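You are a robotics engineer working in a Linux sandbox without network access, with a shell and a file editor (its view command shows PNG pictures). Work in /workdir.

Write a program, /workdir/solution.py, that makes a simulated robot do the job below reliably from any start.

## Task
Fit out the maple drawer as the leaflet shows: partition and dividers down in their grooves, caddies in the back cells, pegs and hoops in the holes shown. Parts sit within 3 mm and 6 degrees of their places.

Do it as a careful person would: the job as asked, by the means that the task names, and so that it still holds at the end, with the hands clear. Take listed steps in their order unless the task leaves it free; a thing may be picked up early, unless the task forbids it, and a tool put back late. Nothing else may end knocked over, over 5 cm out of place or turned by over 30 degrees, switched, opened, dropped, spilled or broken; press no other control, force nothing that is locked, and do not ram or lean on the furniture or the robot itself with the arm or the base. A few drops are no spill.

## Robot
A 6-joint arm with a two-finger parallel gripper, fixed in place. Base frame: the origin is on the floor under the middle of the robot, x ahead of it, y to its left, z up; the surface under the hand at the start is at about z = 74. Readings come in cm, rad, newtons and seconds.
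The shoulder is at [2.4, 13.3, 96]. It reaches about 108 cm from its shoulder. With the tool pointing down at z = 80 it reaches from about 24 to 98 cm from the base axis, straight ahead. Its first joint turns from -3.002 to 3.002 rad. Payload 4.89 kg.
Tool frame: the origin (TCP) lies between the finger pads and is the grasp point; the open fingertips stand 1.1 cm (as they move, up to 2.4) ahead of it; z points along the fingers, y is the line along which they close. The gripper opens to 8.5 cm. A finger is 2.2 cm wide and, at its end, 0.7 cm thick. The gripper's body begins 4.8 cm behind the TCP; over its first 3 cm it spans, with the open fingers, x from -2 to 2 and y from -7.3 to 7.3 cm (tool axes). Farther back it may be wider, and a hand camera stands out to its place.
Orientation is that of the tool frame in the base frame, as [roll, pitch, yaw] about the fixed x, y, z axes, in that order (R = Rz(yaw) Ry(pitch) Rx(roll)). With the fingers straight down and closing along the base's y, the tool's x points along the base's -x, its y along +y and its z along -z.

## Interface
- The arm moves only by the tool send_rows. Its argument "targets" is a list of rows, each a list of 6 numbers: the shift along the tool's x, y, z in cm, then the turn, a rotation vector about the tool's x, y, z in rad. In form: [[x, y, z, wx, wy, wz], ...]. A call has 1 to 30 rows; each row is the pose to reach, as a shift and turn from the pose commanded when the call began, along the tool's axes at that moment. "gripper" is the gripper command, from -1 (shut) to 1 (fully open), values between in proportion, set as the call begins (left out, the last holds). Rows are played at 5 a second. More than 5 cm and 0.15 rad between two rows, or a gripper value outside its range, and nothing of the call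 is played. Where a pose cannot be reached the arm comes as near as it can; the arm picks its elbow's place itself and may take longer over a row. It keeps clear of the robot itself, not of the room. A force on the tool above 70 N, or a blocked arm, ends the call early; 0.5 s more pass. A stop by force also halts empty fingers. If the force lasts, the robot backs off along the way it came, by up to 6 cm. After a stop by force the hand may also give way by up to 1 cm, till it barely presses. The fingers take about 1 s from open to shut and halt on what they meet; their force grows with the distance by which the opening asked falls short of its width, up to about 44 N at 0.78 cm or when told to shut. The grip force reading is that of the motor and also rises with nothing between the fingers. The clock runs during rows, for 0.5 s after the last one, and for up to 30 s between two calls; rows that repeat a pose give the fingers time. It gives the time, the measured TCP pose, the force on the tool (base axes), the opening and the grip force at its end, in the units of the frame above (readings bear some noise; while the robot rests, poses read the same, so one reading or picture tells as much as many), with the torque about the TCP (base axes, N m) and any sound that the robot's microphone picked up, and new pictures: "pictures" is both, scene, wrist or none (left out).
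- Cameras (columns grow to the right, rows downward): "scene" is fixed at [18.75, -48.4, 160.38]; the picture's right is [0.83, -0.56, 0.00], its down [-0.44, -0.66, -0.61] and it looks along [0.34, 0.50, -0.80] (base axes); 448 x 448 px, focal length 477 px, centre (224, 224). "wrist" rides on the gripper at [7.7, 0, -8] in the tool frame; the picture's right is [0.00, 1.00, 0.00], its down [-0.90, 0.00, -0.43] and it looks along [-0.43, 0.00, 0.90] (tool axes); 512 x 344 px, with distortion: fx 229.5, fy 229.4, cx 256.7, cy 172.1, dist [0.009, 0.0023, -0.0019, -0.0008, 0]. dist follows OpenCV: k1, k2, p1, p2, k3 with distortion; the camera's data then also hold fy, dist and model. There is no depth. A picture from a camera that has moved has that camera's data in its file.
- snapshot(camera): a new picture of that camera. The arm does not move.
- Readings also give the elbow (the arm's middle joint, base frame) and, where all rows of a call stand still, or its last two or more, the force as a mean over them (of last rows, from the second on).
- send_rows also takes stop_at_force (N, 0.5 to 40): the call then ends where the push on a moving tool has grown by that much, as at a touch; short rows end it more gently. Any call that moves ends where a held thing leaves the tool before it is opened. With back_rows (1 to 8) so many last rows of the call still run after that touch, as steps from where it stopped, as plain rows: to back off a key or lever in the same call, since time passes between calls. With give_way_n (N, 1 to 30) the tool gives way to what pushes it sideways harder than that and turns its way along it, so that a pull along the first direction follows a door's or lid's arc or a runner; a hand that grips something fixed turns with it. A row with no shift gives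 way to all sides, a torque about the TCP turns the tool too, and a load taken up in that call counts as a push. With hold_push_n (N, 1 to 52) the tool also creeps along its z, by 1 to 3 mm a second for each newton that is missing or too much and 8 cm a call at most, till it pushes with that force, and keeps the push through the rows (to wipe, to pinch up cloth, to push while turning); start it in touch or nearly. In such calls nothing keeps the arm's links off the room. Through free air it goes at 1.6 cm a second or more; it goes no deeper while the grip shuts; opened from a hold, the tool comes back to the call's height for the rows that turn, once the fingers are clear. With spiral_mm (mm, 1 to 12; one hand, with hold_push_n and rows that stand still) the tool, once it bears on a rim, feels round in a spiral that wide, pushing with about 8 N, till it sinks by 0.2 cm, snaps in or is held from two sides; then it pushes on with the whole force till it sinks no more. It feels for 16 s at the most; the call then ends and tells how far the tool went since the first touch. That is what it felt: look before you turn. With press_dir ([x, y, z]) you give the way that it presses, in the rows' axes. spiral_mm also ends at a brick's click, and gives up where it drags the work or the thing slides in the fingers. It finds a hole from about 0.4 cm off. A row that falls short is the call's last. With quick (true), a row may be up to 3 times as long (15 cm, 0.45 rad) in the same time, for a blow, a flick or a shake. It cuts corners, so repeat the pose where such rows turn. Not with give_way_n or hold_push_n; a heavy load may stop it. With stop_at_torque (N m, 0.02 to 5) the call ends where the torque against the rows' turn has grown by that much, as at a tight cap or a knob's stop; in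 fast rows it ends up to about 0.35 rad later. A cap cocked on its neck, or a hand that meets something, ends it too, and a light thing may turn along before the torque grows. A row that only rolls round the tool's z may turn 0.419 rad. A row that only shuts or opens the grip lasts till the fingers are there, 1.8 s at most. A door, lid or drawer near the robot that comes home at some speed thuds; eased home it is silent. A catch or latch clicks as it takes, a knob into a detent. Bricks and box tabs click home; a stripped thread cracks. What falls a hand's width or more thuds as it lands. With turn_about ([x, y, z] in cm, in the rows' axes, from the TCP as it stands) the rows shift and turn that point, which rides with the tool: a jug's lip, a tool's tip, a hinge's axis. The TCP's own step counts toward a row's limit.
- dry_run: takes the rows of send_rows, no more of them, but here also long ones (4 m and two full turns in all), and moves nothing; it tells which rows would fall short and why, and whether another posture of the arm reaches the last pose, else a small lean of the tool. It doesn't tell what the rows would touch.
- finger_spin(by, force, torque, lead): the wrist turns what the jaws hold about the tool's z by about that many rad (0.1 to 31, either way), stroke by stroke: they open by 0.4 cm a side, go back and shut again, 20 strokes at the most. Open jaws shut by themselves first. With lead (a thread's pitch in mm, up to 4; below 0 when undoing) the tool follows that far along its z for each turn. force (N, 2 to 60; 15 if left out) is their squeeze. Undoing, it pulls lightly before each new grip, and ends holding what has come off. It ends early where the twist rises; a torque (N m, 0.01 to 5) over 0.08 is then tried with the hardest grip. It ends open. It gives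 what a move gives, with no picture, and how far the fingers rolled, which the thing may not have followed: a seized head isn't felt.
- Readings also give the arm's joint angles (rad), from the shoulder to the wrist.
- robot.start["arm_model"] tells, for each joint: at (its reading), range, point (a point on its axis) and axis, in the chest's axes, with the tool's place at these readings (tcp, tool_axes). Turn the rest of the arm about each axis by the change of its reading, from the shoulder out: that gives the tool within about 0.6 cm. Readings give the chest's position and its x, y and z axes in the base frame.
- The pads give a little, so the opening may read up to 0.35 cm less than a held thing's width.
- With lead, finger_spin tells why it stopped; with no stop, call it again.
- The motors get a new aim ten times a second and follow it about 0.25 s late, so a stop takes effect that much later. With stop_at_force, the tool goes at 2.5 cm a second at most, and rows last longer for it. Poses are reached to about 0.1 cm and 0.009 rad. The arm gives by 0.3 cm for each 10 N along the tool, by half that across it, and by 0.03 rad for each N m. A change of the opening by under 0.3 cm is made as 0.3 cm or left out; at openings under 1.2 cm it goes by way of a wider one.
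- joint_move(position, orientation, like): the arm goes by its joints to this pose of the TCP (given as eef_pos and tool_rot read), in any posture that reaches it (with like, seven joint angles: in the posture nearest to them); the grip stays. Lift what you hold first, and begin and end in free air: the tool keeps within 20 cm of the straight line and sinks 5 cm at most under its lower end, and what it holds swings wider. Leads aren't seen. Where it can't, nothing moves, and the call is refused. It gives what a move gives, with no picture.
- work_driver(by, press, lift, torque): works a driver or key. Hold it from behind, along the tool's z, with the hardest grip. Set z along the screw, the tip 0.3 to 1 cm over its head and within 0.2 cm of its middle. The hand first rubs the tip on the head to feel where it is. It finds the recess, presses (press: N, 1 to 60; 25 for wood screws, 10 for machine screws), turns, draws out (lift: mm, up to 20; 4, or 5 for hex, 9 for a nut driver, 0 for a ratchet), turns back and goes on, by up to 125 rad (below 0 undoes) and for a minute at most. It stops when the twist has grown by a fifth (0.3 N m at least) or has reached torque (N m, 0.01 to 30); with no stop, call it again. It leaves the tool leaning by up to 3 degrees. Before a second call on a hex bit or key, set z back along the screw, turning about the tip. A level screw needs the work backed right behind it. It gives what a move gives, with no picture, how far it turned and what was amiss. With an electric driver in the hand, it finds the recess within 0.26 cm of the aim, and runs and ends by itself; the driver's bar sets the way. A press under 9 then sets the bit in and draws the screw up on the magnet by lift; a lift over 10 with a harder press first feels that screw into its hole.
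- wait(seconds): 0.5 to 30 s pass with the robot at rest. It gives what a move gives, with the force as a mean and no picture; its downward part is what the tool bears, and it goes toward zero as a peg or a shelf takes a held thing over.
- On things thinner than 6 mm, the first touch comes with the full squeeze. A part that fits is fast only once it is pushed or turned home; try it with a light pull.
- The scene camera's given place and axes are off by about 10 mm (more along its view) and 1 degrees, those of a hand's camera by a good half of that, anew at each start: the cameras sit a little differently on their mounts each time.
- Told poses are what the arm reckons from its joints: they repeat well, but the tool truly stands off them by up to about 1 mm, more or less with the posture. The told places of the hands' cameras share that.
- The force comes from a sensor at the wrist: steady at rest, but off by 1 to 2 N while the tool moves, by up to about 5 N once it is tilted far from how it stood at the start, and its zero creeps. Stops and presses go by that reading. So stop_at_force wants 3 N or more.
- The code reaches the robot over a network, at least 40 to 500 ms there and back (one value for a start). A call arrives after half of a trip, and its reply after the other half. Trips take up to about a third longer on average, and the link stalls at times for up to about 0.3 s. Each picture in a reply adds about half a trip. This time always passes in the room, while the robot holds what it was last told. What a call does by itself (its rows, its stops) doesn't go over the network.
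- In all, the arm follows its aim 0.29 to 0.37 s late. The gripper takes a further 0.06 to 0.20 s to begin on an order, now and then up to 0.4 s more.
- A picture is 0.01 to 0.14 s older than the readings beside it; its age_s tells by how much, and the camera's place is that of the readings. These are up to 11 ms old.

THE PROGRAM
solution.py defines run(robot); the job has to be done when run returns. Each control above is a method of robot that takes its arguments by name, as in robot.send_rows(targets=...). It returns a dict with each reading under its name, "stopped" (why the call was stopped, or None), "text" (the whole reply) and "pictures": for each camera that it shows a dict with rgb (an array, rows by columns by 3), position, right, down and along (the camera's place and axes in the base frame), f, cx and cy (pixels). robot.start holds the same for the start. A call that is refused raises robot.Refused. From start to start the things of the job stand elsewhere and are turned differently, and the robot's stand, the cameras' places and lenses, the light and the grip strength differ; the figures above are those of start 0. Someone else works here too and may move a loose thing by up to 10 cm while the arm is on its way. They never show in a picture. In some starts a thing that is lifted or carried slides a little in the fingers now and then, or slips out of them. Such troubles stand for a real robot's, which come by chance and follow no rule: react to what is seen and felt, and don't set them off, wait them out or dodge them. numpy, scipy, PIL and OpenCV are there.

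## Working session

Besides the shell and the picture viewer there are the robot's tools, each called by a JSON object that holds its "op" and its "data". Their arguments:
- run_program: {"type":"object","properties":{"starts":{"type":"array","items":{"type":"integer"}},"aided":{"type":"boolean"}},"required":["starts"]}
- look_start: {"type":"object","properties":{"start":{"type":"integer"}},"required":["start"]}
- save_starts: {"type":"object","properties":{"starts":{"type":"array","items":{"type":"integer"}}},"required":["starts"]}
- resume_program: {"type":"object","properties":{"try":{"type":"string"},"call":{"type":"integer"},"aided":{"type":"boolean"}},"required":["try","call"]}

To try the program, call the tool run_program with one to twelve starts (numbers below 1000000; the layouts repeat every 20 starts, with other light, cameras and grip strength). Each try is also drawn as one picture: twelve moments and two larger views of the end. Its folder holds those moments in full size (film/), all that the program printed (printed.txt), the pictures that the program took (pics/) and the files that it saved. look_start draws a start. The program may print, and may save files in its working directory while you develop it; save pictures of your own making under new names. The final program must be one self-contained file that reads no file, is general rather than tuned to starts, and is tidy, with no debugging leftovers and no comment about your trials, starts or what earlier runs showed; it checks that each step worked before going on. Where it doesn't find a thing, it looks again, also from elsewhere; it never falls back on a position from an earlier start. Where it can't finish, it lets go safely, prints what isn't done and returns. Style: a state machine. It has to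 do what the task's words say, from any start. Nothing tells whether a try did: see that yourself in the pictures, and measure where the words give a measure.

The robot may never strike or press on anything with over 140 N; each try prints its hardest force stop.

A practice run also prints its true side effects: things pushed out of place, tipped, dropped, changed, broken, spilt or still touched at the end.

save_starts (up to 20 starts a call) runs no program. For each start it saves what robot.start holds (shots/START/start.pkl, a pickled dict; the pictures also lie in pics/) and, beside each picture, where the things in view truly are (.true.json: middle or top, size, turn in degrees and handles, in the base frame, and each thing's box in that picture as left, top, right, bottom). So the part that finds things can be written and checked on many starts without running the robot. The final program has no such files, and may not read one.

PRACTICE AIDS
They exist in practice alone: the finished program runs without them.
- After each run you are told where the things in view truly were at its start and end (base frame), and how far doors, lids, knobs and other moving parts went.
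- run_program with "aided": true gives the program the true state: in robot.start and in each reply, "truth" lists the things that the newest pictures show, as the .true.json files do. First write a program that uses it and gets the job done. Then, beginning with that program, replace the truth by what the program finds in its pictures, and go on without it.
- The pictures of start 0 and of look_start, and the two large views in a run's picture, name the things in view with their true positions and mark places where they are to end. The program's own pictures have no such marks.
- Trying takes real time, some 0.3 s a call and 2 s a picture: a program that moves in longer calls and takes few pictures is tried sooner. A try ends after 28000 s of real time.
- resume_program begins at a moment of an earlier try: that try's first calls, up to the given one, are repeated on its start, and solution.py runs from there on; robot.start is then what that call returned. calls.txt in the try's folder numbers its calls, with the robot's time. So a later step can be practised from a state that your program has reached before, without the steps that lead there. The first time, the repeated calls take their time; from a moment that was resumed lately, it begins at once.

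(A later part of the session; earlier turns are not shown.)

```bash
cd /workdir; cat src/h_plan.py
```

```text
# ------------------------------------------------------------------------------ planning

HOVER, WIDEST = 6.5, 8.5
SIGHT = np.array([-0.3, 0.0, 0.954])
Plan = collections.namedtuple("Plan", "cost part grip pick opening aside", defaults=[None] * 5)
Shove = collections.namedtuple("Shove", "part start end")


def fits_round(shape, grip, opening):
    """Whether the open hand stays clear of the shape that it is to grip."""
    hand = hand_shape(round(opening, 1))
    return min(shape.solid.distance(grip.tool(hand.skin)).min(),
               hand.solid.distance(grip.tool.local(shape.skin)).min()) > 0.15


class Planner:
    """Chooses grips and ways that the arm reaches and that keep clear of things."""

    def __init__(self, arm, world):
        self.arm, self.world = arm, world

    def strain(self, tool, lift):
        """How far the wrist has to roll for a pose of the tool; infinite if the arm cannot work there."""
        if not all(self.arm.reaches(pose) for pose in (tool, tool.backed(HOVER), tool.raised(lift))):
            return np.inf
        return 0.04 * self.arm.posture(tool)[1] ** 2

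    def crowding(self, tool, widths, obstacles):
        """How near the hand comes to things at a pose and on its way there; infinite if it would touch."""
        gap = min(obstacles.gap(hand_shape(round(width, 1)), tool.backed(back))
                  for width, back in [(width, 0) for width in widths] + [(max(widths), 2), (max(widths), 5)])
        wrist = self.arm.wrist_points(tool)
        if gap < 0.1 or min(obstacles.solid.distance(wrist).min(), wrist[:, 2].min() - TABLE_Z) < 7.5:
            return np.inf
        return 1.5 * max(1.2 - gap, 0) ** 2

    def best_tool(self, tools, widths, obstacles, lift, bound):
        """The cost and the pose of the best of these tool poses, if it costs less than the bound."""
        best = bound, None
        leans = np.arccos(np.clip([-tool.R[2, 2] for tool in tools], -1, 1))
        costs = 2 * leans ** 2 + 0.5 * leans + [0.08 * (3 - np.sum(tool.R * self.arm.aim.R)) for tool in tools]
        for index in np.argsort(costs):
            tool, cost = tools[index], costs[index]
            if cost < best[0] and leans[index] < 1.3:
                cost += self.strain(tool, lift)
                cost += self.crowding(tool, widths, obstacles) if cost < best[0] else 0
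                best = (cost, tool) if cost < best[0] else best
        return best

    def place(self, part, hold, width, goals, obstacles=None, bound=np.inf):
        """The cost and the tool's pose for putting a part, held this way, on the best of the goals."""
        tools = [goal @ hold.inverse() for goal in goals]
        tools = [tool for tool in tools if tool.R[2] @ CAMERA_ON_TOOL > 3]
        obstacles = obstacles or Obstacles(self.world.things(part))
        return self.best_tool(tools, [min(width + 1, WIDEST)], obstacles, part.kind.entry + 2, bound)

    def pick(self, part, goals, grips, pose=None):
        """The best plan for taking a part, as it is or from another pose, to one of the goals; or None."""
        best, obstacles = Plan(np.inf), Obstacles(self.world.things(part))
        poses = [(pose or part.pose) @ way for way in part.kind.sames]
        for grip, (spare, extra) in itertools.product(grips, ((2.0, 0.0), (1.1, 0.8))):
            opening, bound = min(grip.width + spare, WIDEST), best.cost - grip.cost - extra
            if bound <= 0:
                continue
            taking, tool = self.best_tool([way @ grip.tool for way in poses], [grip.width, opening], obstacles, 3, bound)
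            if tool and fits_round(part.shape, grip, opening):
                putting, end = self.place(part, grip.tool.inverse(), grip.width, goals, obstacles, bound - taking)
                best = Plan(grip.cost + extra + taking + putting, part, grip, tool, opening) if end else best
        return best if best.part else None

    def berths(self, part):
        """Poses of a board in the rack's roomiest slot that fits it: those as supplied, and those on its end."""
        shape, others = part.shape, Obstacles(self.world.things(part)[2:])
        slots = [slot for owner, slot in self.world.berths if abs(owner.size[1] - shape.size[1]) < 0.1]
        slots = sorted(slots, key=lambda slot: -others.gap(shape, slot @ shape.lying(np.eye(3))))[:1]
        upright = [shape.lying(axes) for axes in HALF_TURNS[:2]]
        on_end = [shape.lying(QUARTER_TURNS[3] @ axes).shifted(end * X) for axes in HALF_TURNS for end in (-6.4, 6.4)]
        return [[slot @ pose for slot in slots for pose in poses if others.gap(shape, slot @ pose) > 1]
                for poses in (upright, on_end)]

    def clearings(self, part):
        """Poses of a part that lies on the table, at the two places with the most room around them."""
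        table, obstacles, poses = self.world.table, Obstacles(self.world.things(part)), []
        points = table.points[np.abs(norm((table.points - self.arm.shoulder)[..., :2]) - 60) < 17]
        room = np.minimum(0.7 * table.room(points), obstacles.solid.distance(points + 0.5 * UP))
        for _ in range(2):
            point = points[room.argmax()]
            room[norm(points - point) < 20] = 0
            poses += [level(*point, yaw) @ part.shape.lying(axes)
                      for axes in part.kind.lies for yaw in np.arange(8) * np.pi / 4]
        return [pose for pose in poses if obstacles.gap(part.shape, pose.raised(1.0)) > 0.95
                and table.room(pose(part.shape.skin)).min() > 2]

    def asides(self, part, goals):
        """Lists of poses to put a part down in: those from which it can be taken to a goal, then any in the open."""
        kind, clearings = part.kind, self.clearings(part)
        onward = [[pose for pose in poses if self.pick(part, goals, kind.grips, pose)]
                  for poses in (self.berths(part) if kind in BOARDS else [clearings])]
        return [[pose @ way for pose in poses for way in kind.sames] for poses in onward + [clearings] if poses]

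    def detour(self, part, asides, pose=None):
        """A plan for putting a part aside, as it is or from another pose; or None."""
        for poses in asides:
            plan = self.pick(part, poses, part.kind.all_grips, pose)
            if plan:
                return plan._replace(aside=poses)
        return None

    def slides(self, part, way):
        """Whether a part can go this way without pressing into anything."""
        obstacles = Obstacles(self.world.things(part))
        gaps = [obstacles.gap(part.shape, part.pose.shifted(share * way)) for share in np.linspace(0, 1, 7)]
        return min(gaps) > min(gaps[0], 0) - 0.25

    def stroke(self, part, way):
        """Two poses between which the shut fingers push a part this way and touch nothing else; or None."""
        obstacles, alone = Obstacles(self.world.things(part)), Obstacles([(part.shape, part.pose)])
        hand, ahead, heading = hand_shape(0.0), unit(way), np.arctan2(way[1], way[0])
        for depth, quarter in itertools.product((0.7, 0.2), (1, 3, 0, 2)):
            axes = hand_axes(heading + quarter * np.pi / 2)
            tool = Frame(part.pose(part.shape.pivot) + (tip_reach(0) - depth) * UP, axes)
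            poses = (tool.shifted(-back * ahead) for back in np.arange(16, 0, -0.3))
            touch = next((pose for pose in poses if alone.gap(hand, pose) < 0.1), tool)
            start, end = touch.shifted(-1.2 * ahead), touch.shifted(way)
            if all(self.strain(pose, 0) + self.crowding(pose, [0.0], obstacles) < np.inf
                   for pose in [start] + self.arm.between(start, end, 1.5, 1)):
                return start, end
        return None

    def shove(self, part, asides):
        """A plan for pushing a part that cannot be gripped to where it can, or else to somewhere else; or None."""
        longest, shoves = part.pose.R[:, part.shape.size.argmax()], []
        for eighths, length in itertools.product(((0, 4), (2, 6, 1, 3, 5, 7)), (6.0, 9.5, 13.0)):
            for eighth in eighths:
                way = length * spin(np.arctan2(longest[1], longest[0]) + eighth * np.pi / 4) @ X
                if self.slides(part, way) and self.world.table.room(part.middle[None] + way)[0] > 7:
                    stroke = self.stroke(part, way)
                    shoves += [Shove(part, *stroke)] if stroke else []
                    if stroke and self.detour(part, asides, part.pose.shifted(way)):
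                        return shoves[-1]
        return shoves[RANDOM.integers(len(shoves))] if shoves else None

    def plan(self, parts, goals):
        """The simplest plan for one of these parts. Those in the drawer come first, those under others last."""
        options, asides = [], functools.lru_cache(None)(lambda part: self.asides(part, goals))
        methods = (lambda part: self.pick(part, goals, part.kind.grips),
                   lambda part: self.detour(part, asides(part)), lambda part: self.shove(part, asides(part)))
        for part in parts:
            outside = (np.abs(self.world.drawer.local(part.middle) - DRAWER.middle) > DRAWER.size / 2)[:2].any()
            covered, distance = not self.slides(part, 6 * UP), norm(part.middle - goals[0].p)
            options += [((outside, covered, rank, not part.askew, distance), method, part)
                        for rank, method in enumerate(methods)]
        for key, method, part in sorted(options, key=lambda option: option[0]):
            plan = method(part)
            log("   chose", ("direct", "detour", "shove")[key[2]], np.array(key), part.middle, part.pose.R[2], bool(plan), "err", terr(part, part.pose))  #dev
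            if plan:
                return plan
        return None

    def route(self, end, held=None):
        """Waypoints that take the hand, and a part in it, over everything to a pose."""
        start, obstacles = self.arm.aim, Obstacles(self.world.things(held))
        body = np.concatenate([hand_shape(width).skin for width in (0.0, WIDEST)])
        if held:
            body = np.concatenate([body, self.arm.pose.local(held.pose(held.shape.skin))])
        height = min(start.p[2], end.p[2])
        for _ in range(4):
            over = [self.arm.drawn_in(pose.at_height(max(height, pose.p[2]))) for pose in (start, end)]
            path = [over[0]] + self.arm.between(*over, 2.0, 0.1)
            rises = [pose.p[2] + obstacles.rise(pose(body)) + 2.6 for pose in path]
            if all(rise < pose.p[2] + 0.3 for rise, pose in zip(rises, path)):
                break
            height = max(rises)
        return over

    def viewpoint(self, eye, target, yaw):
        """A pose of the tool that puts the camera at the eye, or as near as it gets, looking at the target."""
        inward = unit((self.arm.shoulder - eye) * [1, 1, 0])
        for way in range(0, 60, 2):
            place, axes = eye + way * inward, hand_axes(yaw)
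            sight, wanted = axes @ SIGHT, unit(target - place)
            axes = turn(unit(cross(sight, wanted)) * angle(sight, wanted)) @ axes
            pose = Frame(place - axes @ CAMERA_ON_TOOL, axes)
            if self.arm.reaches(pose, 1.5):
                return pose
        return None
```

```bash
cd /workdir; cat src/a_base.py src/b_arm.py src/b2_shapes.py
```

```text
"""Fit out the maple drawer: partition, dividers, caddies, hoops and pegs.

Lengths are in cm, angles in rad, forces in N. The drawer's frame has its origin in the middle
of the hole grid on the pegboard's face, x from the front to the back and y toward the cells.
"""
import collections
import functools
import itertools

import cv2
import numpy as np
from scipy import ndimage
from scipy.optimize import least_squares
from scipy.spatial import Delaunay, cKDTree
from scipy.spatial.transform import Rotation

# ------------------------------------------------------------------------------ geometry

DOWN = np.diag([-1.0, 1.0, -1.0])
UP = np.array([0.0, 0.0, 1.0])
RANDOM = np.random.default_rng(1)


def turn(vector):
    return cv2.Rodrigues(np.array(vector, float))[0]


def turn_vector(matrix):
    return Rotation.from_matrix(matrix).as_rotvec()


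def spin(yaw):
    return turn([0, 0, yaw])


def wrap(yaw):
    return (yaw + np.pi) % (2 * np.pi) - np.pi


def norm(vector):
    return np.linalg.norm(vector, axis=-1)


def unit(vector):
    return vector / np.maximum(norm(vector), 1e-9)[..., None]


def cross(a, b):
    return np.array([a[1] * b[2] - a[2] * b[1], a[2] * b[0] - a[0] * b[2], a[0] * b[1] - a[1] * b[0]])


def angle(a, b):
    return np.arctan2(norm(cross(a, b)), a @ b)


class Frame:
    """A rigid pose. `a @ b` chains two poses and `a(points)` maps points out of the frame."""

    def __init__(self, p=(0, 0, 0), R=np.eye(3)):
        self.p, self.R = np.array(p, float), np.array(R, float)

    def __call__(self, points):
        return np.asarray(points, float) @ self.R.T + self.p

    def __matmul__(self, other):
        return Frame(self(other.p), self.R @ other.R)

    def inverse(self):
        return Frame(-self.p @ self.R, self.R.T)

    def local(self, points):
        return (np.asarray(points, float) - self.p) @ self.R

    def shifted(self, shift):
        return Frame(self.p + shift, self.R)

    def raised(self, rise):
        return self.shifted(rise * UP)

    def at_height(self, z):
        return self.raised(z - self.p[2])

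    def backed(self, way):
        return self.shifted(-way * self.R[:, 2])

    def nudged(self, step):
        """This pose after a shift and a turn (six numbers) along its own axes."""
        return self @ Frame(step[:3], turn(step[3:]))

    def step_to(self, other):
        return np.r_[self.local(other.p), turn_vector(self.R.T @ other.R)]

    @property
    def yaw(self):
        return np.arctan2(self.R[1, 0], self.R[0, 0])


def level(x, y, z, yaw=0.0):
    return Frame([x, y, z], spin(yaw))


def hand_axes(yaw=0.0, pitch=0.0, roll=0.0):
    """Tool axes; at zero the fingers point down, with the camera on the side of the robot."""
    return spin(yaw) @ turn([0, pitch, 0]) @ turn([roll, 0, 0]) @ DOWN


# ------------------------------------------------------------------------------ the arm

JAW_WIDTHS = [0.0, 0.84, 1.71, 3.04, 4.25, 6.45, 8.53]
JAW_ORDERS = [-1.0, -0.8, -0.6, -0.3, 0.0, 0.5, 1.0]
CAMERA_ON_TOOL = np.array([7.7, 0.0, -8.0])
WRIST_TO_TCP, WRIST_LINK, SIDE_OFFSET, ARM_SPAN = 24.2, 10.0, 13.4, 81.6
ROLL_LIMIT = 2.98


def tip_reach(width):
    """How far the fingertips stand ahead of the TCP at this opening."""
    return 2.4 - 1.3 * (width / 8.5) ** 2.2


def tool_pose(reply):
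    return Frame(reply["eef_pos"], Rotation.from_euler("xyz", reply["tool_rot"]).as_matrix())


class Arm:
    """Moves the tool through poses given in the base frame."""

    def __init__(self, robot):
        self.robot = robot
        self.shoulder = np.add(robot.start["chest position"], robot.start["arm_model"]["point"][0])
        self.read(robot.start)
        self.aim = self.pose

    def read(self, reply):
        self.reply = reply
        self.pose = tool_pose(reply)
        self.force = np.array(reply.get("mean force", reply["wrist_force"]), float)
        self.width = reply["width"]
        self.stopped = bool(reply["stopped"]) or any("out of reach" in key for key in reply)

    def links(self, pose):
        """The wrist's middle, and the directions of its short link and of its offset to the side."""
        wrist = pose.p - WRIST_TO_TCP * pose.R[:, 2]
        x, y, _ = wrist - self.shoulder
        heading = np.arctan2(y, x) - np.arcsin(SIDE_OFFSET / max(np.hypot(x, y), 14.0))
        side = np.array([-np.sin(heading), np.cos(heading), 0.0])
        return wrist, unit(cross(side, pose.R[:, 2])), side

    def wrist_points(self, pose):
        wrist, link, side = self.links(pose)
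        return wrist + np.cumsum([0 * link, WRIST_LINK * link, -SIDE_OFFSET * side], 0)

    def posture(self, pose):
        """The first joint's angle, the last joint's angle and the reach to spare at a pose."""
        wrist, link, side = self.links(pose)
        roll = np.arctan2(cross(link, pose.R[:, 0]) @ pose.R[:, 2], link @ pose.R[:, 0])
        span = norm(wrist + WRIST_LINK * link - SIDE_OFFSET * side - self.shoulder)
        return np.arctan2(-side[0], side[1]), roll, min(ARM_SPAN - span, span - 17.0)

    def reaches(self, pose, spare=0.7):
        _, roll, reach = self.posture(pose)
        return reach > spare and abs(roll) < ROLL_LIMIT

    def drawn_in(self, pose):
        """The pose, moved toward the shoulder as far as it takes to reach it."""
        inward = unit((self.shoulder - pose.p) * [1, 1, 0])
        poses = (pose.shifted(inward * way) for way in range(30))
        return next((other for other in poses if self.posture(other)[2] > 0.7), pose)

    def split(self, pose):
        """A pose as position, lean and a yaw counted the way the last joint can turn."""
        lean = unit(cross(-UP, pose.R[:, 2])) * angle(-UP, pose.R[:, 2])
        yaw = Frame(R=turn(-lean) @ pose.R @ DOWN).yaw
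        heading, roll, _ = self.posture(pose)
        return np.r_[pose.p, lean, heading - roll + wrap(yaw - heading + roll)]

    def between(self, start, end, stride, swing):
        a, b = self.split(start), self.split(end)
        count = max(norm(b[:3] - a[:3]) / stride, (norm(b[3:6] - a[3:6]) + abs(b[6] - a[6])) / swing)
        count = max(1, int(np.ceil(count)))
        steps = [a + (b - a) * (k + 1) / count for k in range(count)]
        return [Frame(s[:3], turn(s[3:6]) @ spin(s[6]) @ DOWN) for s in steps]

    def play(self, poses, **options):
        """Send one call. Rows count from the robot's own aim, which is followed by where the tool comes to rest."""
        rows = [[float(value) for value in self.aim.step_to(pose)] for pose in poses]
        self.read(self.robot.send_rows(targets=rows, **options))
        self.aim = self.pose if self.stopped or "hold_push_n" in options else poses[-1]
        if rows[-2:-1] == rows[-1:]:
            self.aim = self.aim.nudged(0.3 * self.aim.step_to(self.pose))
        return not self.stopped

    def move(self, *waypoints, stride=4.5, swing=0.13, rest=1, width=None, **options):
        """Go through the waypoints on straight lines; False if the arm was stopped on the way."""
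        poses, start = [], self.aim
        for waypoint in waypoints:
            poses += self.between(start, waypoint, stride, swing)
            start = waypoint
        poses += [start] * rest
        if width is not None:
            options["gripper"] = float(np.interp(width, JAW_WIDTHS, JAW_ORDERS))
        while poses:
            count = 1
            while count < min(30, len(poses)) and norm(self.aim.step_to(poses[count])[3:]) < 2.0:
                count += 1
            batch, poses = poses[:count], poses[count:]
            if not self.play(batch, **options):
                return False
        return True

    def feel(self, pose, force=5.0):
        """Go slowly toward a pose; False if something was touched first."""
        return self.move(pose, stride=0.5, stop_at_force=force)

    def jaws(self, width):
        return self.move(rest=3, width=width)

    def turned_as(self, pose, tolerances):
        return bool((np.abs(turn_vector(pose.R @ self.pose.R.T)) < tolerances).all())

    def settle(self, pose, tolerances):
        """Go to a pose till the tool's turn is right. The motors ignore tiny turns, so it swings in anew each time."""
        self.move(pose, stride=2.5, rest=2)
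        for _ in range(3):
            if not self.stopped and not self.turned_as(pose, tolerances):
                self.move(pose @ Frame(R=turn(RANDOM.normal(size=3) * 0.012)), pose, rest=2)
        return not self.stopped

# ------------------------------------------------------------------------------ shapes

def across(axis):
    """Two unit vectors at right angles to an axis and to each other."""
    first = unit(cross(axis, np.eye(3)[np.argmin(np.abs(axis))]))
    return first, cross(axis, first)


def spaced(start, end, gap, inset=0.0):
    """Points along a line, at most `gap` apart, that keep `inset` away from its ends."""
    start, end = np.array(start, float), np.array(end, float)
    length = norm(end - start)
    inset = min(inset, 0.3 * length)
    count = int(np.ceil((length - 2 * inset) / gap)) + 1
    return start + np.linspace(inset, length - inset, max(count, 2))[:, None] * unit(end - start)


def scattered(points, count):
    """The indices of so many points that lie far apart."""
    chosen, gaps = [], norm(points - points.mean(0))
    for _ in range(count):
        chosen.append(gaps.argmax())
        gaps = np.minimum(gaps, norm(points - points[chosen[-1]]))
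    return chosen


class Solid:
    """A union of convex pieces, each the common part of six slabs (normal, offset, half width)."""

    def __init__(self, slabs=np.zeros((0, 6, 5))):
        self.slabs = np.asarray(slabs, np.float32)

    def __add__(self, other):
        return Solid(np.concatenate([self.slabs, other.slabs]))

    def placed(self, pose):
        normals = self.slabs[..., :3] @ pose.R.T
        return Solid(np.dstack([normals, self.slabs[..., 3] + normals @ pose.p, self.slabs[..., 4]]))

    def heights(self, points):
        flat = np.reshape(points, (-1, 3)).astype(np.float32)
        normals = self.slabs[..., :3].transpose(1, 0, 2)
        return normals @ flat.T - self.slabs[..., 3].T[..., None]

    def gaps(self, points):
        """A lower bound of each piece's distance to each point; negative inside."""
        return (np.abs(self.heights(points)) - self.slabs[..., 4].T[..., None]).max(0)

    def distance(self, points):
        return self.gaps(points).min(0, initial=99.0)

    def near(self, point, radius):
        return Solid(self.slabs[self.gaps(point)[:, 0] < radius])

    def first_hit(self, eye, points):
        """How far along the line from the eye to each point the solid is met; 1 is at the point."""
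        start, hits = self.heights(eye), []
        for batch in np.array_split(points, 1 + len(points) * len(self.slabs) // 40000):
            slope = self.heights(batch) - start
            slope[np.abs(slope) < 1e-6] = 1e-6
            middle, half = -start / slope, (self.slabs[..., 4].T[..., None] - 0.03) / np.abs(slope)
            enter, leave = (middle - half).max(0), (middle + half).min(0)
            hits.append(np.where((enter < leave) & (enter > 0.03), enter, 9.0).min(0, initial=9.0))
        return np.concatenate(hits)


class Shape:
    """Boxes (low corner, high corner[, pose]) and rods (end, end, radius) that make one body.

    gap: the spacing of points on its edges; core: how deep its colour is sure; pivot: the middle of its thick part;
    radii: about how far it reaches from each of its axes.
    """

    def __init__(self, boxes=(), rods=(), gap=0.45, core=0.2, pivot=None):
        self.core = core
        slabs, edges, skin, self.rods, self.corners = [], [], [], [], []
        for low, high, *pose in boxes:
            pose = pose[0] if pose else Frame()
            middle, half = pose(np.add(low, high) / 2), np.abs(np.subtract(high, low)) / 2
            slabs.append([[*n, n @ middle, h] for n, h in zip(pose.R.T, half)] * 2)
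            self.corners.append(pose(list(itertools.product(*zip(low, high)))))
            for axis, signs in itertools.product(range(3), itertools.product((-1, 1), repeat=2)):
                along, first, second = np.roll(pose.R.T, -axis, 0)
                length, *sides = np.roll(half, -axis)
                first, second = first * signs[0], second * signs[1]
                corner = middle + first * sides[0] + second * sides[1]
                ends = corner - along * length, corner + along * length
                edges += [[point, along, first, second] for point in spaced(*ends, gap, 0.15)]
            ticks = [np.linspace(a, b, 2 + int(abs(b - a) / 1.3)) for a, b in zip(low, high)]
            grid = np.stack(np.meshgrid(*ticks), -1).reshape(-1, 3)
            skin += list(pose(grid[((grid == low) | (grid == high)).any(1)]))
        for start, end, radius in rods:
            start, end = np.array(start, float), np.array(end, float)
            axis, middle = unit(end - start), (start + end) / 2
            first, second = across(axis)
            spokes = [first * np.cos(a) + second * np.sin(a) for a in np.arange(20) * np.pi / 10]
            slabs.append([[*axis, axis @ middle, norm(end - start) / 2]]
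                         + [[*n, n @ middle, 0.97 * radius] for n in spokes[:10:2]])
            for centre, out in ((start, -axis), (end, axis)):
                edges += [[centre + radius * n, cross(axis, n), n, out] for n in spokes if radius > 0.5]
            skin += [p + radius * n for p in spaced(start, end, max(1.0, radius))
                     for n in spokes[::2 if radius > 0.5 else 5]]
            self.rods.append((spaced(start, end, gap, 0.2), axis, radius))
        self.solid = Solid(slabs)
        point, along, first, second = np.array(edges).transpose(1, 0, 2)
        sharp = ((self.solid.distance(point + 0.06 * (first - second)) > 0)
                 & (self.solid.distance(point + 0.06 * (second - first)) > 0))
        self.edges = point[sharp], along[sharp]
        self.skin = np.array(skin)
        self.middle, self.size = (self.skin.min(0) + self.skin.max(0)) / 2, np.ptp(self.skin, axis=0)
        self.foot, self.pivot = self.middle - self.size[2] / 2 * UP, np.array(pivot or self.middle)
        self.radii = norm(self.size * (1 - np.eye(3))) / 3

    def turned(self, axes):
        """The pose that turns the shape about its pivot."""
        return Frame(self.pivot - axes @ self.pivot, axes)

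    def lying(self, axes):
        """The pose with these axes that has the shape's middle over the origin and its lowest point at zero."""
        return Frame(-axes @ self.middle - ((self.skin - self.middle) @ axes[2]).min() * UP, axes)

    def probes(self):
        """A few points deeper in the shape than its core, and a few on its edges and wires with their directions."""
        random = np.random.default_rng(0)
        cloud = self.middle + self.size * random.uniform(-0.5, 0.5, (6000, 3))
        wires = [(line, np.tile(axis, (len(line), 1))) for line, axis, radius in self.rods if radius < 0.5]
        points, directions = map(np.concatenate, zip(self.edges, *wires))
        chosen = scattered(points, 40)
        inner = cloud[self.solid.distance(cloud) < -self.core]
        return inner[scattered(inner, 20)], points[chosen], directions[chosen]

    def outline(self, eye):
        """Points on the edges and contours seen from the eye, and their directions."""
        points, directions = [self.edges[0]], [self.edges[1]]
        for line, axis, radius in self.rods:
            ray = cross(axis, cross(eye - line[0], axis))
            lean = min(radius / max(norm(ray), 1e-6), 1.0)
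            for side in (-1, 1):
                points.append(line + radius * (side * np.sqrt(1 - lean ** 2) * cross(axis, unit(ray))
                                               + lean * unit(ray)))
                directions.append(np.tile(axis, (len(line), 1)))
        points, directions = np.concatenate(points), np.concatenate(directions)
        seen = self.solid.first_hit(eye, points) >= 1
        return points[seen], directions[seen]


def blocks(xs, ys, zs):
    """Boxes for all combinations of the spans (from, to, from, to, ...) along the three axes."""
    spans = [list(zip(cuts[::2], cuts[1::2])) for cuts in (xs, ys, zs)]
    return [tuple(zip(*box)) for box in itertools.product(*spans)]


def mirrored(*cuts):
    return [-cut for cut in cuts[::-1]] + list(cuts)


def strut(start, end, half_x, half_width):
    """A box between two points (y, z) of the tool's closing plane."""
    (y0, z0), (y1, z1) = start, end
    pose = Frame([0, y0, z0], turn([np.arctan2(z1 - z0, y1 - y0), 0, 0]))
    return (-half_x, -0.3, -half_width), (half_x, np.hypot(y1 - y0, z1 - z0) + 0.3, half_width), pose


@functools.lru_cache(None)
def hand_shape(width):
    """The gripper, the camera and the wrist in the tool frame."""
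    tip, half = tip_reach(width), width / 2
    boxes = [((7.0, -1.8, -12.0), (10.4, 1.8, -8.0)), ((3.0, -0.9, -13.5), (8.0, 0.9, -10.0)),
             ((-5.9, -2.0, -12.0), (-3.0, 2.0, -7.4)), ((-2.0, -3.7, -8.0), (2.0, 3.7, -4.8))]
    for side in (-1, 1):
        joint, knuckle = (side * (half + 2.5), tip - 5.1), (side * (5.5 + 0.085 * width), -6.3 - 0.28 * width)
        boxes += [((-1.1, side * half, tip - 3.8), (1.1, side * (half + 0.72), tip)),
                  strut((side * (half + 0.7), tip - 2.7), joint, 1.1, 0.55), strut(joint, knuckle, 1.4, 0.65),
                  strut((side * (half + 0.8), tip - 4.4), (side * 1.3, -7.7), 2.0, 0.7)]
    return Shape(boxes, [((0, 0, -7.3), (0, 0, -19), 4.0), ((0, 0, -19), (0, 0, -29), 5.0)], gap=9.0)


# Each part's frame has its origin in the middle of its top or handle, z up.
PARTITION = Shape(blocks(mirrored(13), (-0.6, 0.2), (-6, 0)) + blocks(mirrored(3.93, 4.87, 13), (0.2, 0.6), (-6, 0)))
LONG_DIVIDER = Shape(blocks(mirrored(13), mirrored(0.4), (-5.6, -2.8))
                     + blocks(mirrored(3.93, 4.87, 13), mirrored(0.4), (-2.8, 0)))
CROSS_DIVIDER = Shape(blocks(mirrored(9.8), mirrored(0.4), (-2.8, 0))
                      + blocks(mirrored(2.73, 3.67, 9.8), mirrored(0.4), (-5.6, -2.8)))
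CADDY = Shape(blocks(mirrored(2.63), mirrored(3.38, 3.63), (-7.4, -3.6))
              + blocks(mirrored(2.38, 2.63), mirrored(3.63), (-7.4, -3.6))
              + blocks(mirrored(2.63), mirrored(3.63), (-7.4, -7.1))
              + blocks(mirrored(2.35), mirrored(0.2), (-7.2, -1.75))
              + blocks(mirrored(1.7), mirrored(0.53), (-1.75, -0.05)), gap=0.35, core=0.06)
HOOP = Shape(rods=[((-2.2, 0, 0), (2.2, 0, 0), 0.73)] + [
    ((s * a[0], 0, a[1]), (s * b[0], 0, b[1]), radius) for s in (-1, 1) for a, b, radius in (
        ((2.2, 0), (5.2, 0), 0.3), ((5.2, 0), (6.08, -0.37), 0.3), ((6.08, -0.37), (6.45, -1.25), 0.3),
        ((6.45, -1.25), (6.45, -6.97), 0.3), ((6.45, -6.97), (6.45, -7.22), 0.76),
        ((6.45, -7.22), (6.45, -8.12), 0.3))], gap=0.35, core=0.35, pivot=(0, 0, 0))
PEG = Shape(rods=[((0, 0, -0.25), (0, 0, -0.85), 0.8), ((0, 0, -0.65), (0, 0, -6.56), 0.98),
                  ((0, 0, -6.56), (0, 0, -7.5), 0.3)], gap=0.3, core=0.35, pivot=(0, 0, -3.4))

RIM = 5.08
DRAWER = Shape(blocks(mirrored(13.21), (-8.96, 29.75), (-2.2, -1)) + blocks(mirrored(12.51), (-8.96, 8.98), (-1, 0))
               + blocks(mirrored(14.01), (-10.45, -8.96, 29.75, 30.54), (-2.2, RIM))
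               + blocks(mirrored(13.21, 14.01), (-8.96, 29.75), (-2.2, RIM))
               + blocks(mirrored(12.51, 13.21), (-8.96, 9.01, 10.28, 16.06, 16.94, 22.46, 23.34, 29.07), (-1, RIM))
               + blocks(mirrored(3.96, 4.83, 13.21), (29.07, 29.75), (-1, RIM))
               + blocks((-15.82, -14.01), (-11.39, 31.49), (-2.2, 6.22)), gap=0.8)
HOLES = np.array([(4.0 * (row - 2.5), 4.3 * (column - 1.5), 0) for row in range(6) for column in range(4)])
RACK = Shape(blocks(mirrored(8.5), mirrored(10.4), (0, 0.8))
             + blocks(mirrored(6.1, 7.9), mirrored(0.57, 3.63, 4.77, 7.83, 8.97, 10.4), (0.8, 2.3)), gap=0.8)
HOOP_BOARD = Shape(blocks(mirrored(9.8), mirrored(9.8), (0, 1.5)), gap=0.8)
LEAFLET = Shape([((0, -21, 0), (0.2, 21, 30.3), Frame(R=turn([0, np.pi / 6, 0])))], gap=1.5, core=0.04)
```

```bash
cd /workdir; cat src/i_job.py
```

```text
# ------------------------------------------------------------------------------ the job

# Camera places, points to look at and yaws of the hand that cover the table within the arm's reach.
SURVEY = [((48, 15, 124), (60, 15), 0), ((36, -24, 114), (42, -22), -0.3), ((55, -6, 112), (58, -8), -1.5),
          ((58, -32, 112), (61, -38), -1.5), ((66, -28, 112), (83, -28), -0.3), ((68, 6, 114), (88, 2), 0),
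          ((70, 30, 112), (68, 42), 1.4), ((46, 54, 112), (60, 44), 0.3)]
CLOSE_VIEWS = [((0, -8, 25), 1.4), ((-12, 0, 23), 0), ((0, -3, 25), -1.4)]
WIGGLES = (0.14, 0.22, 0.32)


class Stuck(Exception):
    """The job cannot go on."""


class Job:
    """The state machine. Each state is a method that returns the next state, or None at the end."""

    def __init__(self, robot):
        self.robot, self.arm, self.world = robot, Arm(robot), World()
        self.planner = Planner(self.arm, self.world)
        self.tries = collections.Counter()
        self.slot = self.part = self.plan = self.aside = self.hold = self.target = None
        self.first_hold, self.loose = None, False

    def run(self):
        state = self.survey
        try:
            while state:
                self.robot.tag = state.__name__; log("%6.1f" % self.arm.reply["clock"], state.__name__, self.slot.name if self.slot else "", self.arm.pose.p, "w", self.arm.width)  #dev
                state = state()
        except (Stuck, self.robot.Refused) as trouble:
            self.give_up(trouble)

    # Helpers of the states.

    def count(self, what, most):
        """Count another try at something for the present slot."""
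        key = what, SLOTS.index(self.slot) if self.slot else None
        self.tries[key] += 1
        if self.tries[key] > most:
            raise Stuck(f"could not {what}")
        return self.tries[key]

    def picture(self):
        reply = {**self.arm.reply, **self.robot.snapshot(camera="wrist")}
        set_truth(reply)  #dev
        return View(reply, self.world.lens)

    def holding(self):
        """Whether the part is still in the fingers; it is taken to move with them."""
        if self.hold:
            self.part.pose = self.arm.pose @ self.hold
        return bool(self.hold) and self.arm.width > 0.25

    def travel(self, end, width=None):
        first, second = self.planner.route(end, self.part if self.holding() else None)
        return self.arm.move(first, first, second, end, rest=2, width=width)

    def look_from(self, eye, target, yaw):
        pose = self.planner.viewpoint(np.array(eye, float), np.array(target, float), yaw)
        if pose:
            self.travel(self.planner.route(pose, self.part if self.holding() else None)[1])
        return self.picture()

    def look_over_table(self, attempt=1):
        shift = np.array([-4, 5, 3]) * (attempt - 1)
        return [self.look_from(eye + shift, (*target, PEGBOARD_Z), yaw) for eye, target, yaw in SURVEY]

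    def look_around(self, point, radius, height, count=4):
        heading = self.arm.posture(Frame(point, DOWN))[0]
        target = np.r_[point[:2], max(point[2], TABLE_Z + 3)]
        yaws = heading + np.linspace(-2.3, 2.3, count) * (1 if self.arm.split(self.arm.aim)[6] < heading else -1)
        return [self.look_from(target + spin(yaw) @ [-radius, 0, height], target, yaw) for yaw in yaws]

    def let_go(self):
        self.hold = None
        self.arm.jaws(min(self.arm.width + 1.0, WIDEST))
        self.arm.move(self.arm.aim.backed(2), self.arm.aim.backed(HOVER + 1), stride=2.0, rest=2)

    def lose(self):
        """Forget the part. One that has slipped out of the fingers did so a little way back, and has fallen."""
        log("   LOSE", self.arm.pose.p, self.arm.reply["stopped"], self.arm.reply.get("heard"))  #dev
        if self.hold:
            back = (self.plan.pick.p - self.arm.pose.p) * [1, 1, 0]
            self.part.pose = self.part.pose.shifted(unit(back) * min(norm(back), 5)).at_height(TABLE_Z)
        self.hold = None
        self.world.forget(self.part)
        return self.search

    def height(self):
        """How far the held part is above its goal."""
        return self.arm.pose.p[2] - self.target.p[2]

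    def goals(self):
        return self.aside or self.world.goals(self.slot)

    def aim_at(self, goals):
        """Set the tool's target for the held part from what is known now; False if there is none."""
        self.hold = self.arm.pose.inverse() @ self.part.pose
        self.target = self.planner.place(self.part, self.hold, self.arm.width, goals)[1]
        return bool(self.target)

    def aim_aside(self):
        """Set a target for putting the held part down, to take it anew; False if there is none."""
        asides = self.planner.asides(self.part, self.world.goals(self.slot))
        self.aside = next((poses for poses in asides if self.aim_at(poses)), None)
        return bool(self.aside)

    def measure(self):
        """Look at the held part and the drawer together; False if the part is gone or the drawer has moved."""
        if not self.holding():
            return False
        view = self.picture()
        self.world.track_held(self.part, view, self.loose)
        found = self.world.track_drawer([view])
        return (self.aim_at([nearest(self.goals(), self.part.pose)]) or self.aim_at(self.goals())) and found

    def plumb(self):
        """Make up for what is still wrong with the tool's turn, so that the part's lowest end comes down true."""
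        shape, pose = self.part.shape, self.target @ self.hold
        foot = self.hold(shape.middle - np.abs(pose.R[2]) @ shape.size / 2 * pose.R[2])
        self.target = Frame(self.target(foot) - self.arm.pose.R @ foot, self.arm.aim.R)

    def wiggle(self, radius):
        """Circle with a light push on the part, so that it drops over the edge that it has caught on."""
        middle, hold = self.arm.aim.at_height(self.arm.pose.p[2] - 0.2) @ self.hold, self.hold.inverse()
        twist = radius / 20 * (self.part.kind in (HOOPS, CADDIES))
        poses = [Frame(middle.p + spin(phase) @ [radius, 0, 0], spin(twist * np.sin(2 * phase)) @ middle.R) @ hold
                 for phase in np.linspace(0, 2.5 * np.pi, 11)]
        self.arm.play([middle @ hold] + poses + [middle @ hold])

    # The states.

    def survey(self):
        """Look over the table, learn the camera from the pegboard, and find all things."""
        attempt = self.count("find the drawer", 3)
        views = self.look_over_table(attempt)
        guesses = [guess for view in views for guess in grid_guesses(view, 1)]
        if not guesses:
            return self.survey
        grid = max(guesses, key=lambda guess: len(guess[1].holes))[0].p
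        views += [self.look_from(grid + offset, grid, yaw) for offset, yaw in CLOSE_VIEWS]
        self.world.lens.mount = np.zeros(6)
        self.world.drawer = calibrate(views, self.world.lens)
        if not self.world.drawer:
            return self.survey
        log("  mount", self.world.lens.mount, "drawer", self.world.drawer.p, self.world.drawer.yaw)  #dev
        self.world.table = Table(views)
        self.world.update(views[:len(SURVEY) + 1])
        self.world.table.add(self.world.things())
        return self.choose

    def choose(self):
        """Choose a part for the leaflet's next step, and how to take it."""
        slots = self.world.empty_slots()
        if not slots:
            return self.inspect
        self.slot = slots[0]
        parts = [part for part in self.world.parts if part.kind is self.slot.kind and not part.slot]
        self.plan = self.planner.plan(parts, self.world.goals(self.slot))
        if not self.plan:
            self.world.lost.update({part.kind: part.middle for part in parts[:1]})
            return self.search
        self.part, self.tries["misses"] = self.plan.part, 0
        if isinstance(self.plan, Shove):
            return self.shove
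        self.aside = self.plan.aside
        return self.approach

    def shove(self):
        """Push a fallen part, which the fingers cannot get round, clear of its neighbours."""
        self.count(f"push the {self.slot.name} clear", 5)
        arm, (part, start, end) = self.arm, self.plan
        self.travel(start.backed(HOVER), 0)
        if arm.feel(start):
            arm.feel(end, 10)
            log("   shoved", arm.pose.p - start.p, end.p - start.p, arm.force, (arm.reply["stopped"] or "")[:50])  #dev
            part.pose = part.pose.shifted(arm.pose.p - start.p)
            arm.move(arm.aim.shifted(unit(start.p - end.p)))
        arm.move(arm.aim.backed(HOVER), stride=2.0)
        return self.lose()

    def search(self):
        """Look again for what is missing: first where it was last seen, then everywhere."""
        attempt = self.count(f"find a {self.slot.name} that can be taken", 12)
        point, misses = self.world.lost.get(self.slot.kind), self.tries["misses"]
        if point is None or misses % 3 == 2:
            self.world.update(self.look_over_table(1 + attempt % 2))
        else:
            self.world.update(self.look_around(point, *((13, 29, 4), (9, 24, 5))[misses % 3]), point)
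        self.tries["misses"] += 1
        return self.choose

    def approach(self):
        """Hover over the part and see where it is now."""
        self.count(f"get at the {self.slot.name}", 16)
        log("   plan cost %.2f" % self.plan.cost, "grip", self.plan.grip.tool.p, "lean %.2f" % angle(self.plan.pick.R[:, 2], -UP), "open", self.plan.opening, "roll %.2f" % self.arm.posture(self.plan.pick)[1])  #dev
        self.travel(self.plan.pick.backed(HOVER), self.plan.opening)
        if not self.world.track(self.part, [self.picture()]):
            return self.lose()
        grips = self.part.kind.all_grips if self.aside else self.part.kind.grips
        before, self.plan = self.plan, self.planner.pick(self.part, self.goals(), grips)
        if not self.plan:
            return self.choose
        change = before.pick.step_to(self.plan.pick)
        return self.grasp if norm(change[:3]) < 1.5 and norm(change[3:]) < 0.3 else self.approach

    def grasp(self):
        """Put the fingers round the part, check that it is between them, and close them."""
        arm, part, pick = self.arm, self.part, self.plan.pick
        arm.move(pick.backed(4.0), pick.backed(3.0), stride=2.0, rest=0, width=self.plan.opening)
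        arm.feel(pick)
        log("   at pick", arm.pose.step_to(pick) * [1, 1, 1, 1e3, 1e3, 1e3], (arm.reply["stopped"] or "")[:60])  #dev
        seen = self.world.track(part, [self.picture()])
        step = min((arm.pose.step_to(part.pose @ way @ self.plan.grip.tool) for way in part.kind.sames), key=norm)
        if not seen or (np.abs(step[:3]) > [0.6, 0.4, 0.5]).any():
            arm.move(arm.aim.backed(HOVER), stride=2.0)
            return self.choose if seen else self.lose()
        arm.jaws(0)
        log("   closed", arm.width, "step", step)  #dev
        if abs(arm.width - self.plan.grip.width) > 0.35:
            arm.jaws(self.plan.opening)
            arm.move(arm.aim.backed(HOVER), stride=2.0)
            return self.lose()
        self.hold = self.first_hold = Frame().nudged(step * [1, 0, 1, 0, 1, 0]) @ self.plan.grip.tool.inverse()
        self.loose, part.views = arm.width > 5 if part.kind in BOARDS else part.askew, []
        return self.carry

    def carry(self):
        """Lift the part and take it to above its goal."""
        self.count(f"carry the {self.slot.name}", 24)
        if self.holding() and (self.aim_at(self.goals()) or self.aim_aside()):
            step = self.arm.pose.step_to(self.target)
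            if not self.aside and norm(step[:2]) < 0.5 and abs(step[2]) < 1.5 and norm(step[3:]) < 0.1:
                return self.insert
            self.arm.move(self.arm.aim.raised(2.0), stride=1.2, rest=0)
        if self.holding() and self.target:
            self.travel(self.planner.route(self.target.raised(self.part.kind.entry + 2.5), self.part)[1])
        if not self.holding():
            return self.lose()
        if not self.target:
            raise Stuck(f"could not bring the {self.slot.name} to its place")
        return self.carry if self.arm.stopped else self.set_aside if self.aside else self.align

    def set_aside(self):
        """Put the part down by feel, to take it anew with a better grip. A board has to drop into the rack's slot."""
        arm, part = self.arm, self.part
        self.measure()
        if self.holding() and self.target:
            arm.move(self.target.at_height(arm.aim.p[2]), self.target.raised(4.0), stride=2.0, rest=0)
            arm.settle(self.target.raised(2.8), 0.006)
            self.measure()
        if not (self.holding() and self.target):
            return self.carry
        self.plumb()
        for offset in (0, 0.25, -0.25, 0.5, -0.5):
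            aim = self.target.shifted(offset * (self.target @ self.hold).R[:, 1])
            arm.move(arm.aim.at_height(aim.p[2] + 2.5), aim.raised(2.5), stride=1.0)
            arm.feel(aim.raised(-1.0), 4)
            log("   aside %.2f" % self.height(), part.pose.R[2], arm.force, (arm.reply["stopped"] or "")[:50])  #dev
            if not self.holding():
                return self.lose()
            if self.height() < 0.8 or part.kind not in BOARDS:
                self.let_go()
                part.views = [self.picture()]
                return self.choose if self.world.track(part, part.views) else self.lose()
        return self.carry

    def align(self):
        """Bring the part just above its place, by what the camera shows of both."""
        self.count(f"line up the {self.slot.name}", 16)
        tolerances = [0.008, 0.008, self.part.kind.play]
        for attempt in range(4):
            if not self.measure():
                return self.reorient if self.holding() else self.lose()
            hover = self.target.raised(self.part.kind.entry + 1.2)
            log("   off", hover.p - self.arm.pose.p, turn_vector(hover.R @ self.arm.pose.R.T) * 1e3)  #dev
            near = norm(hover.p - self.arm.pose.p) < 0.3
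            if attempt and near and (attempt > 1 or self.arm.turned_as(hover, tolerances)):
                break
            if self.height() > self.part.kind.entry + 3.5:
                self.arm.move(hover.at_height(self.arm.aim.p[2]), hover.raised(1.0), stride=2.0, rest=0)
            if not self.holding() or not self.arm.settle(hover, tolerances):
                return self.carry
        return self.insert

    def reorient(self):
        """Look for the drawer from higher up, with the part in the hand."""
        self.count(f"find the drawer for the {self.slot.name}", 3)
        views = self.look_around(self.world.drawer([0, 6, 0]), 12, 36)
        if self.holding() and not self.world.track_drawer(views):
            self.world.find_drawer(views)
        return self.carry

    def insert(self):
        """Lower the part by feel, and search in small circles where it catches."""
        arm, kind = self.arm, self.part.kind
        attempt = self.count(f"get the {self.slot.name} down into its place", 10)
        self.plumb()
        arm.move(self.target.raised(min(self.height(), kind.entry + 0.7)), rest=0)
        if kind in BOARDS and attempt > 1 and self.height() > kind.entry:
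            arm.move(self.target.raised(kind.entry), stride=0.3, rest=2)
            self.wiggle(WIGGLES[(attempt - 2) % 3])
        for caught in range(4):
            arm.feel(arm.aim.at_height(self.target.p[2] - 0.5), 4 + 2 * caught)
            log("   down %.2f" % self.height(), (arm.pose.p - self.target.p)[:2], arm.force, arm.reply["wrist_torque"], (arm.reply["stopped"] or "")[:50])  #dev
            if not self.holding():
                return self.lose()
            if self.height() < (1.5 if kind.entry > 1.5 else 0.28 if caught < 3 else 0.65):
                if kind is PEGS and caught and not self.world.sits(self.part, self.slot, [self.picture()]):
                    break
                return self.centre
            if caught == 3 or kind in BOARDS and self.height() > 3.6:
                break
            if kind is PEGS or kind is HOOPS and caught == 1:
                arm.play([arm.aim] * 10, hold_push_n=10, spiral_mm=3 + caught, press_dir=list(-arm.aim.R[2]))
            else:
                self.wiggle(WIGGLES[caught])
            log("   searched %.2f" % self.height(), (arm.pose.p - self.target.p)[:2], arm.force, arm.reply["wrist_torque"], (arm.reply["stopped"] or "")[:70])  #dev
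        arm.move(arm.aim.at_height(self.target.p[2] + kind.entry + 3), stride=1.0, rest=2)
        if kind not in BOARDS:
            self.hold, self.loose = self.first_hold, not self.loose
        return self.lose() if not self.holding() else self.straighten if kind in BOARDS else self.align

    def straighten(self):
        """Press a board that has caught, and so may have swung in the fingers, lightly onto the drawer's flat rim."""
        arm, part = self.arm, self.part
        rims = [self.world.drawer @ rim.raised(part.shape.size[2]) @ way for rim in RIMS for way in BOTH_WAYS]
        if self.aim_at(rims) and arm.move(self.target.raised(3.0), stride=3.0):
            arm.feel(self.target.raised(-2.0), 12)
            arm.move(arm.aim.raised(-0.2), rest=3)
            log("   on rim %.2f" % self.height(), arm.force, (arm.reply["stopped"] or "")[:50])  #dev
            if self.holding():
                self.hold = arm.pose.inverse() @ part.pose.at_height(rims[0].p[2] - 0.1)
        if self.holding() and self.count(f"straighten the {self.slot.name}", 9) % 3 == 0:
            self.aim_aside()
        return self.carry

    def centre(self):
        """Slide a board in its grooves till its notches are where the cross dividers will come down."""
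        arm, world = self.arm, self.world
        for _ in range(4 * (self.part.kind in (PARTITIONS, LONGS))):
            views = [self.picture()]
            if not (self.holding() and world.track_drawer(views)):
                break
            shift = world.drawer.local(world.fit_seated(self.part, self.slot, views).p)[0]
            log("   centre %.2f" % shift)  #dev
            if abs(shift) < 0.05:
                break
            aim = arm.aim.shifted(-np.clip(shift, -0.25, 0.25) * world.drawer.R[:, 0])
            arm.move(aim.raised(0.5), aim, stride=0.5, rest=2)
        return self.release if self.holding() else self.lose()

    def release(self):
        """Let go, back off, and check that the part sits in its place."""
        self.let_go()
        views = [self.picture()]
        self.world.track_drawer(views)
        if not self.world.sits(self.part, self.slot, views):
            return self.lose()
        self.world.seat(self.part, self.slot)
        return self.choose

    def inspect(self):
        """Look at the finished drawer from four sides, and go back to whatever is out of place."""
        self.count("get all parts to stay in their places", 3)
        middle = self.world.drawer([0, 9, 0])
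        self.world.update(self.look_around(middle, 12, 31), middle)
        if self.world.empty_slots():
            return self.choose
        print("All parts sit in their places.")
        return None

    def give_up(self, trouble):
        """Put down what the hand holds, draw back, and tell what is left to do."""
        log("GIVE UP", trouble)  #dev
        if self.holding():
            self.arm.feel(self.arm.aim.at_height(TABLE_Z + 2.5))
            self.let_go()
        self.arm.move(self.arm.drawn_in(self.arm.aim.at_height(max(self.arm.aim.p[2], TABLE_Z + 22))))
        left = collections.Counter(slot.name for slot in self.world.empty_slots())
        print(f"Stopped: {trouble}. Not in place:", ", ".join(f"{count} x {name}" for name, count in left.items()))


def run(robot):
    Job(robot).run()
```

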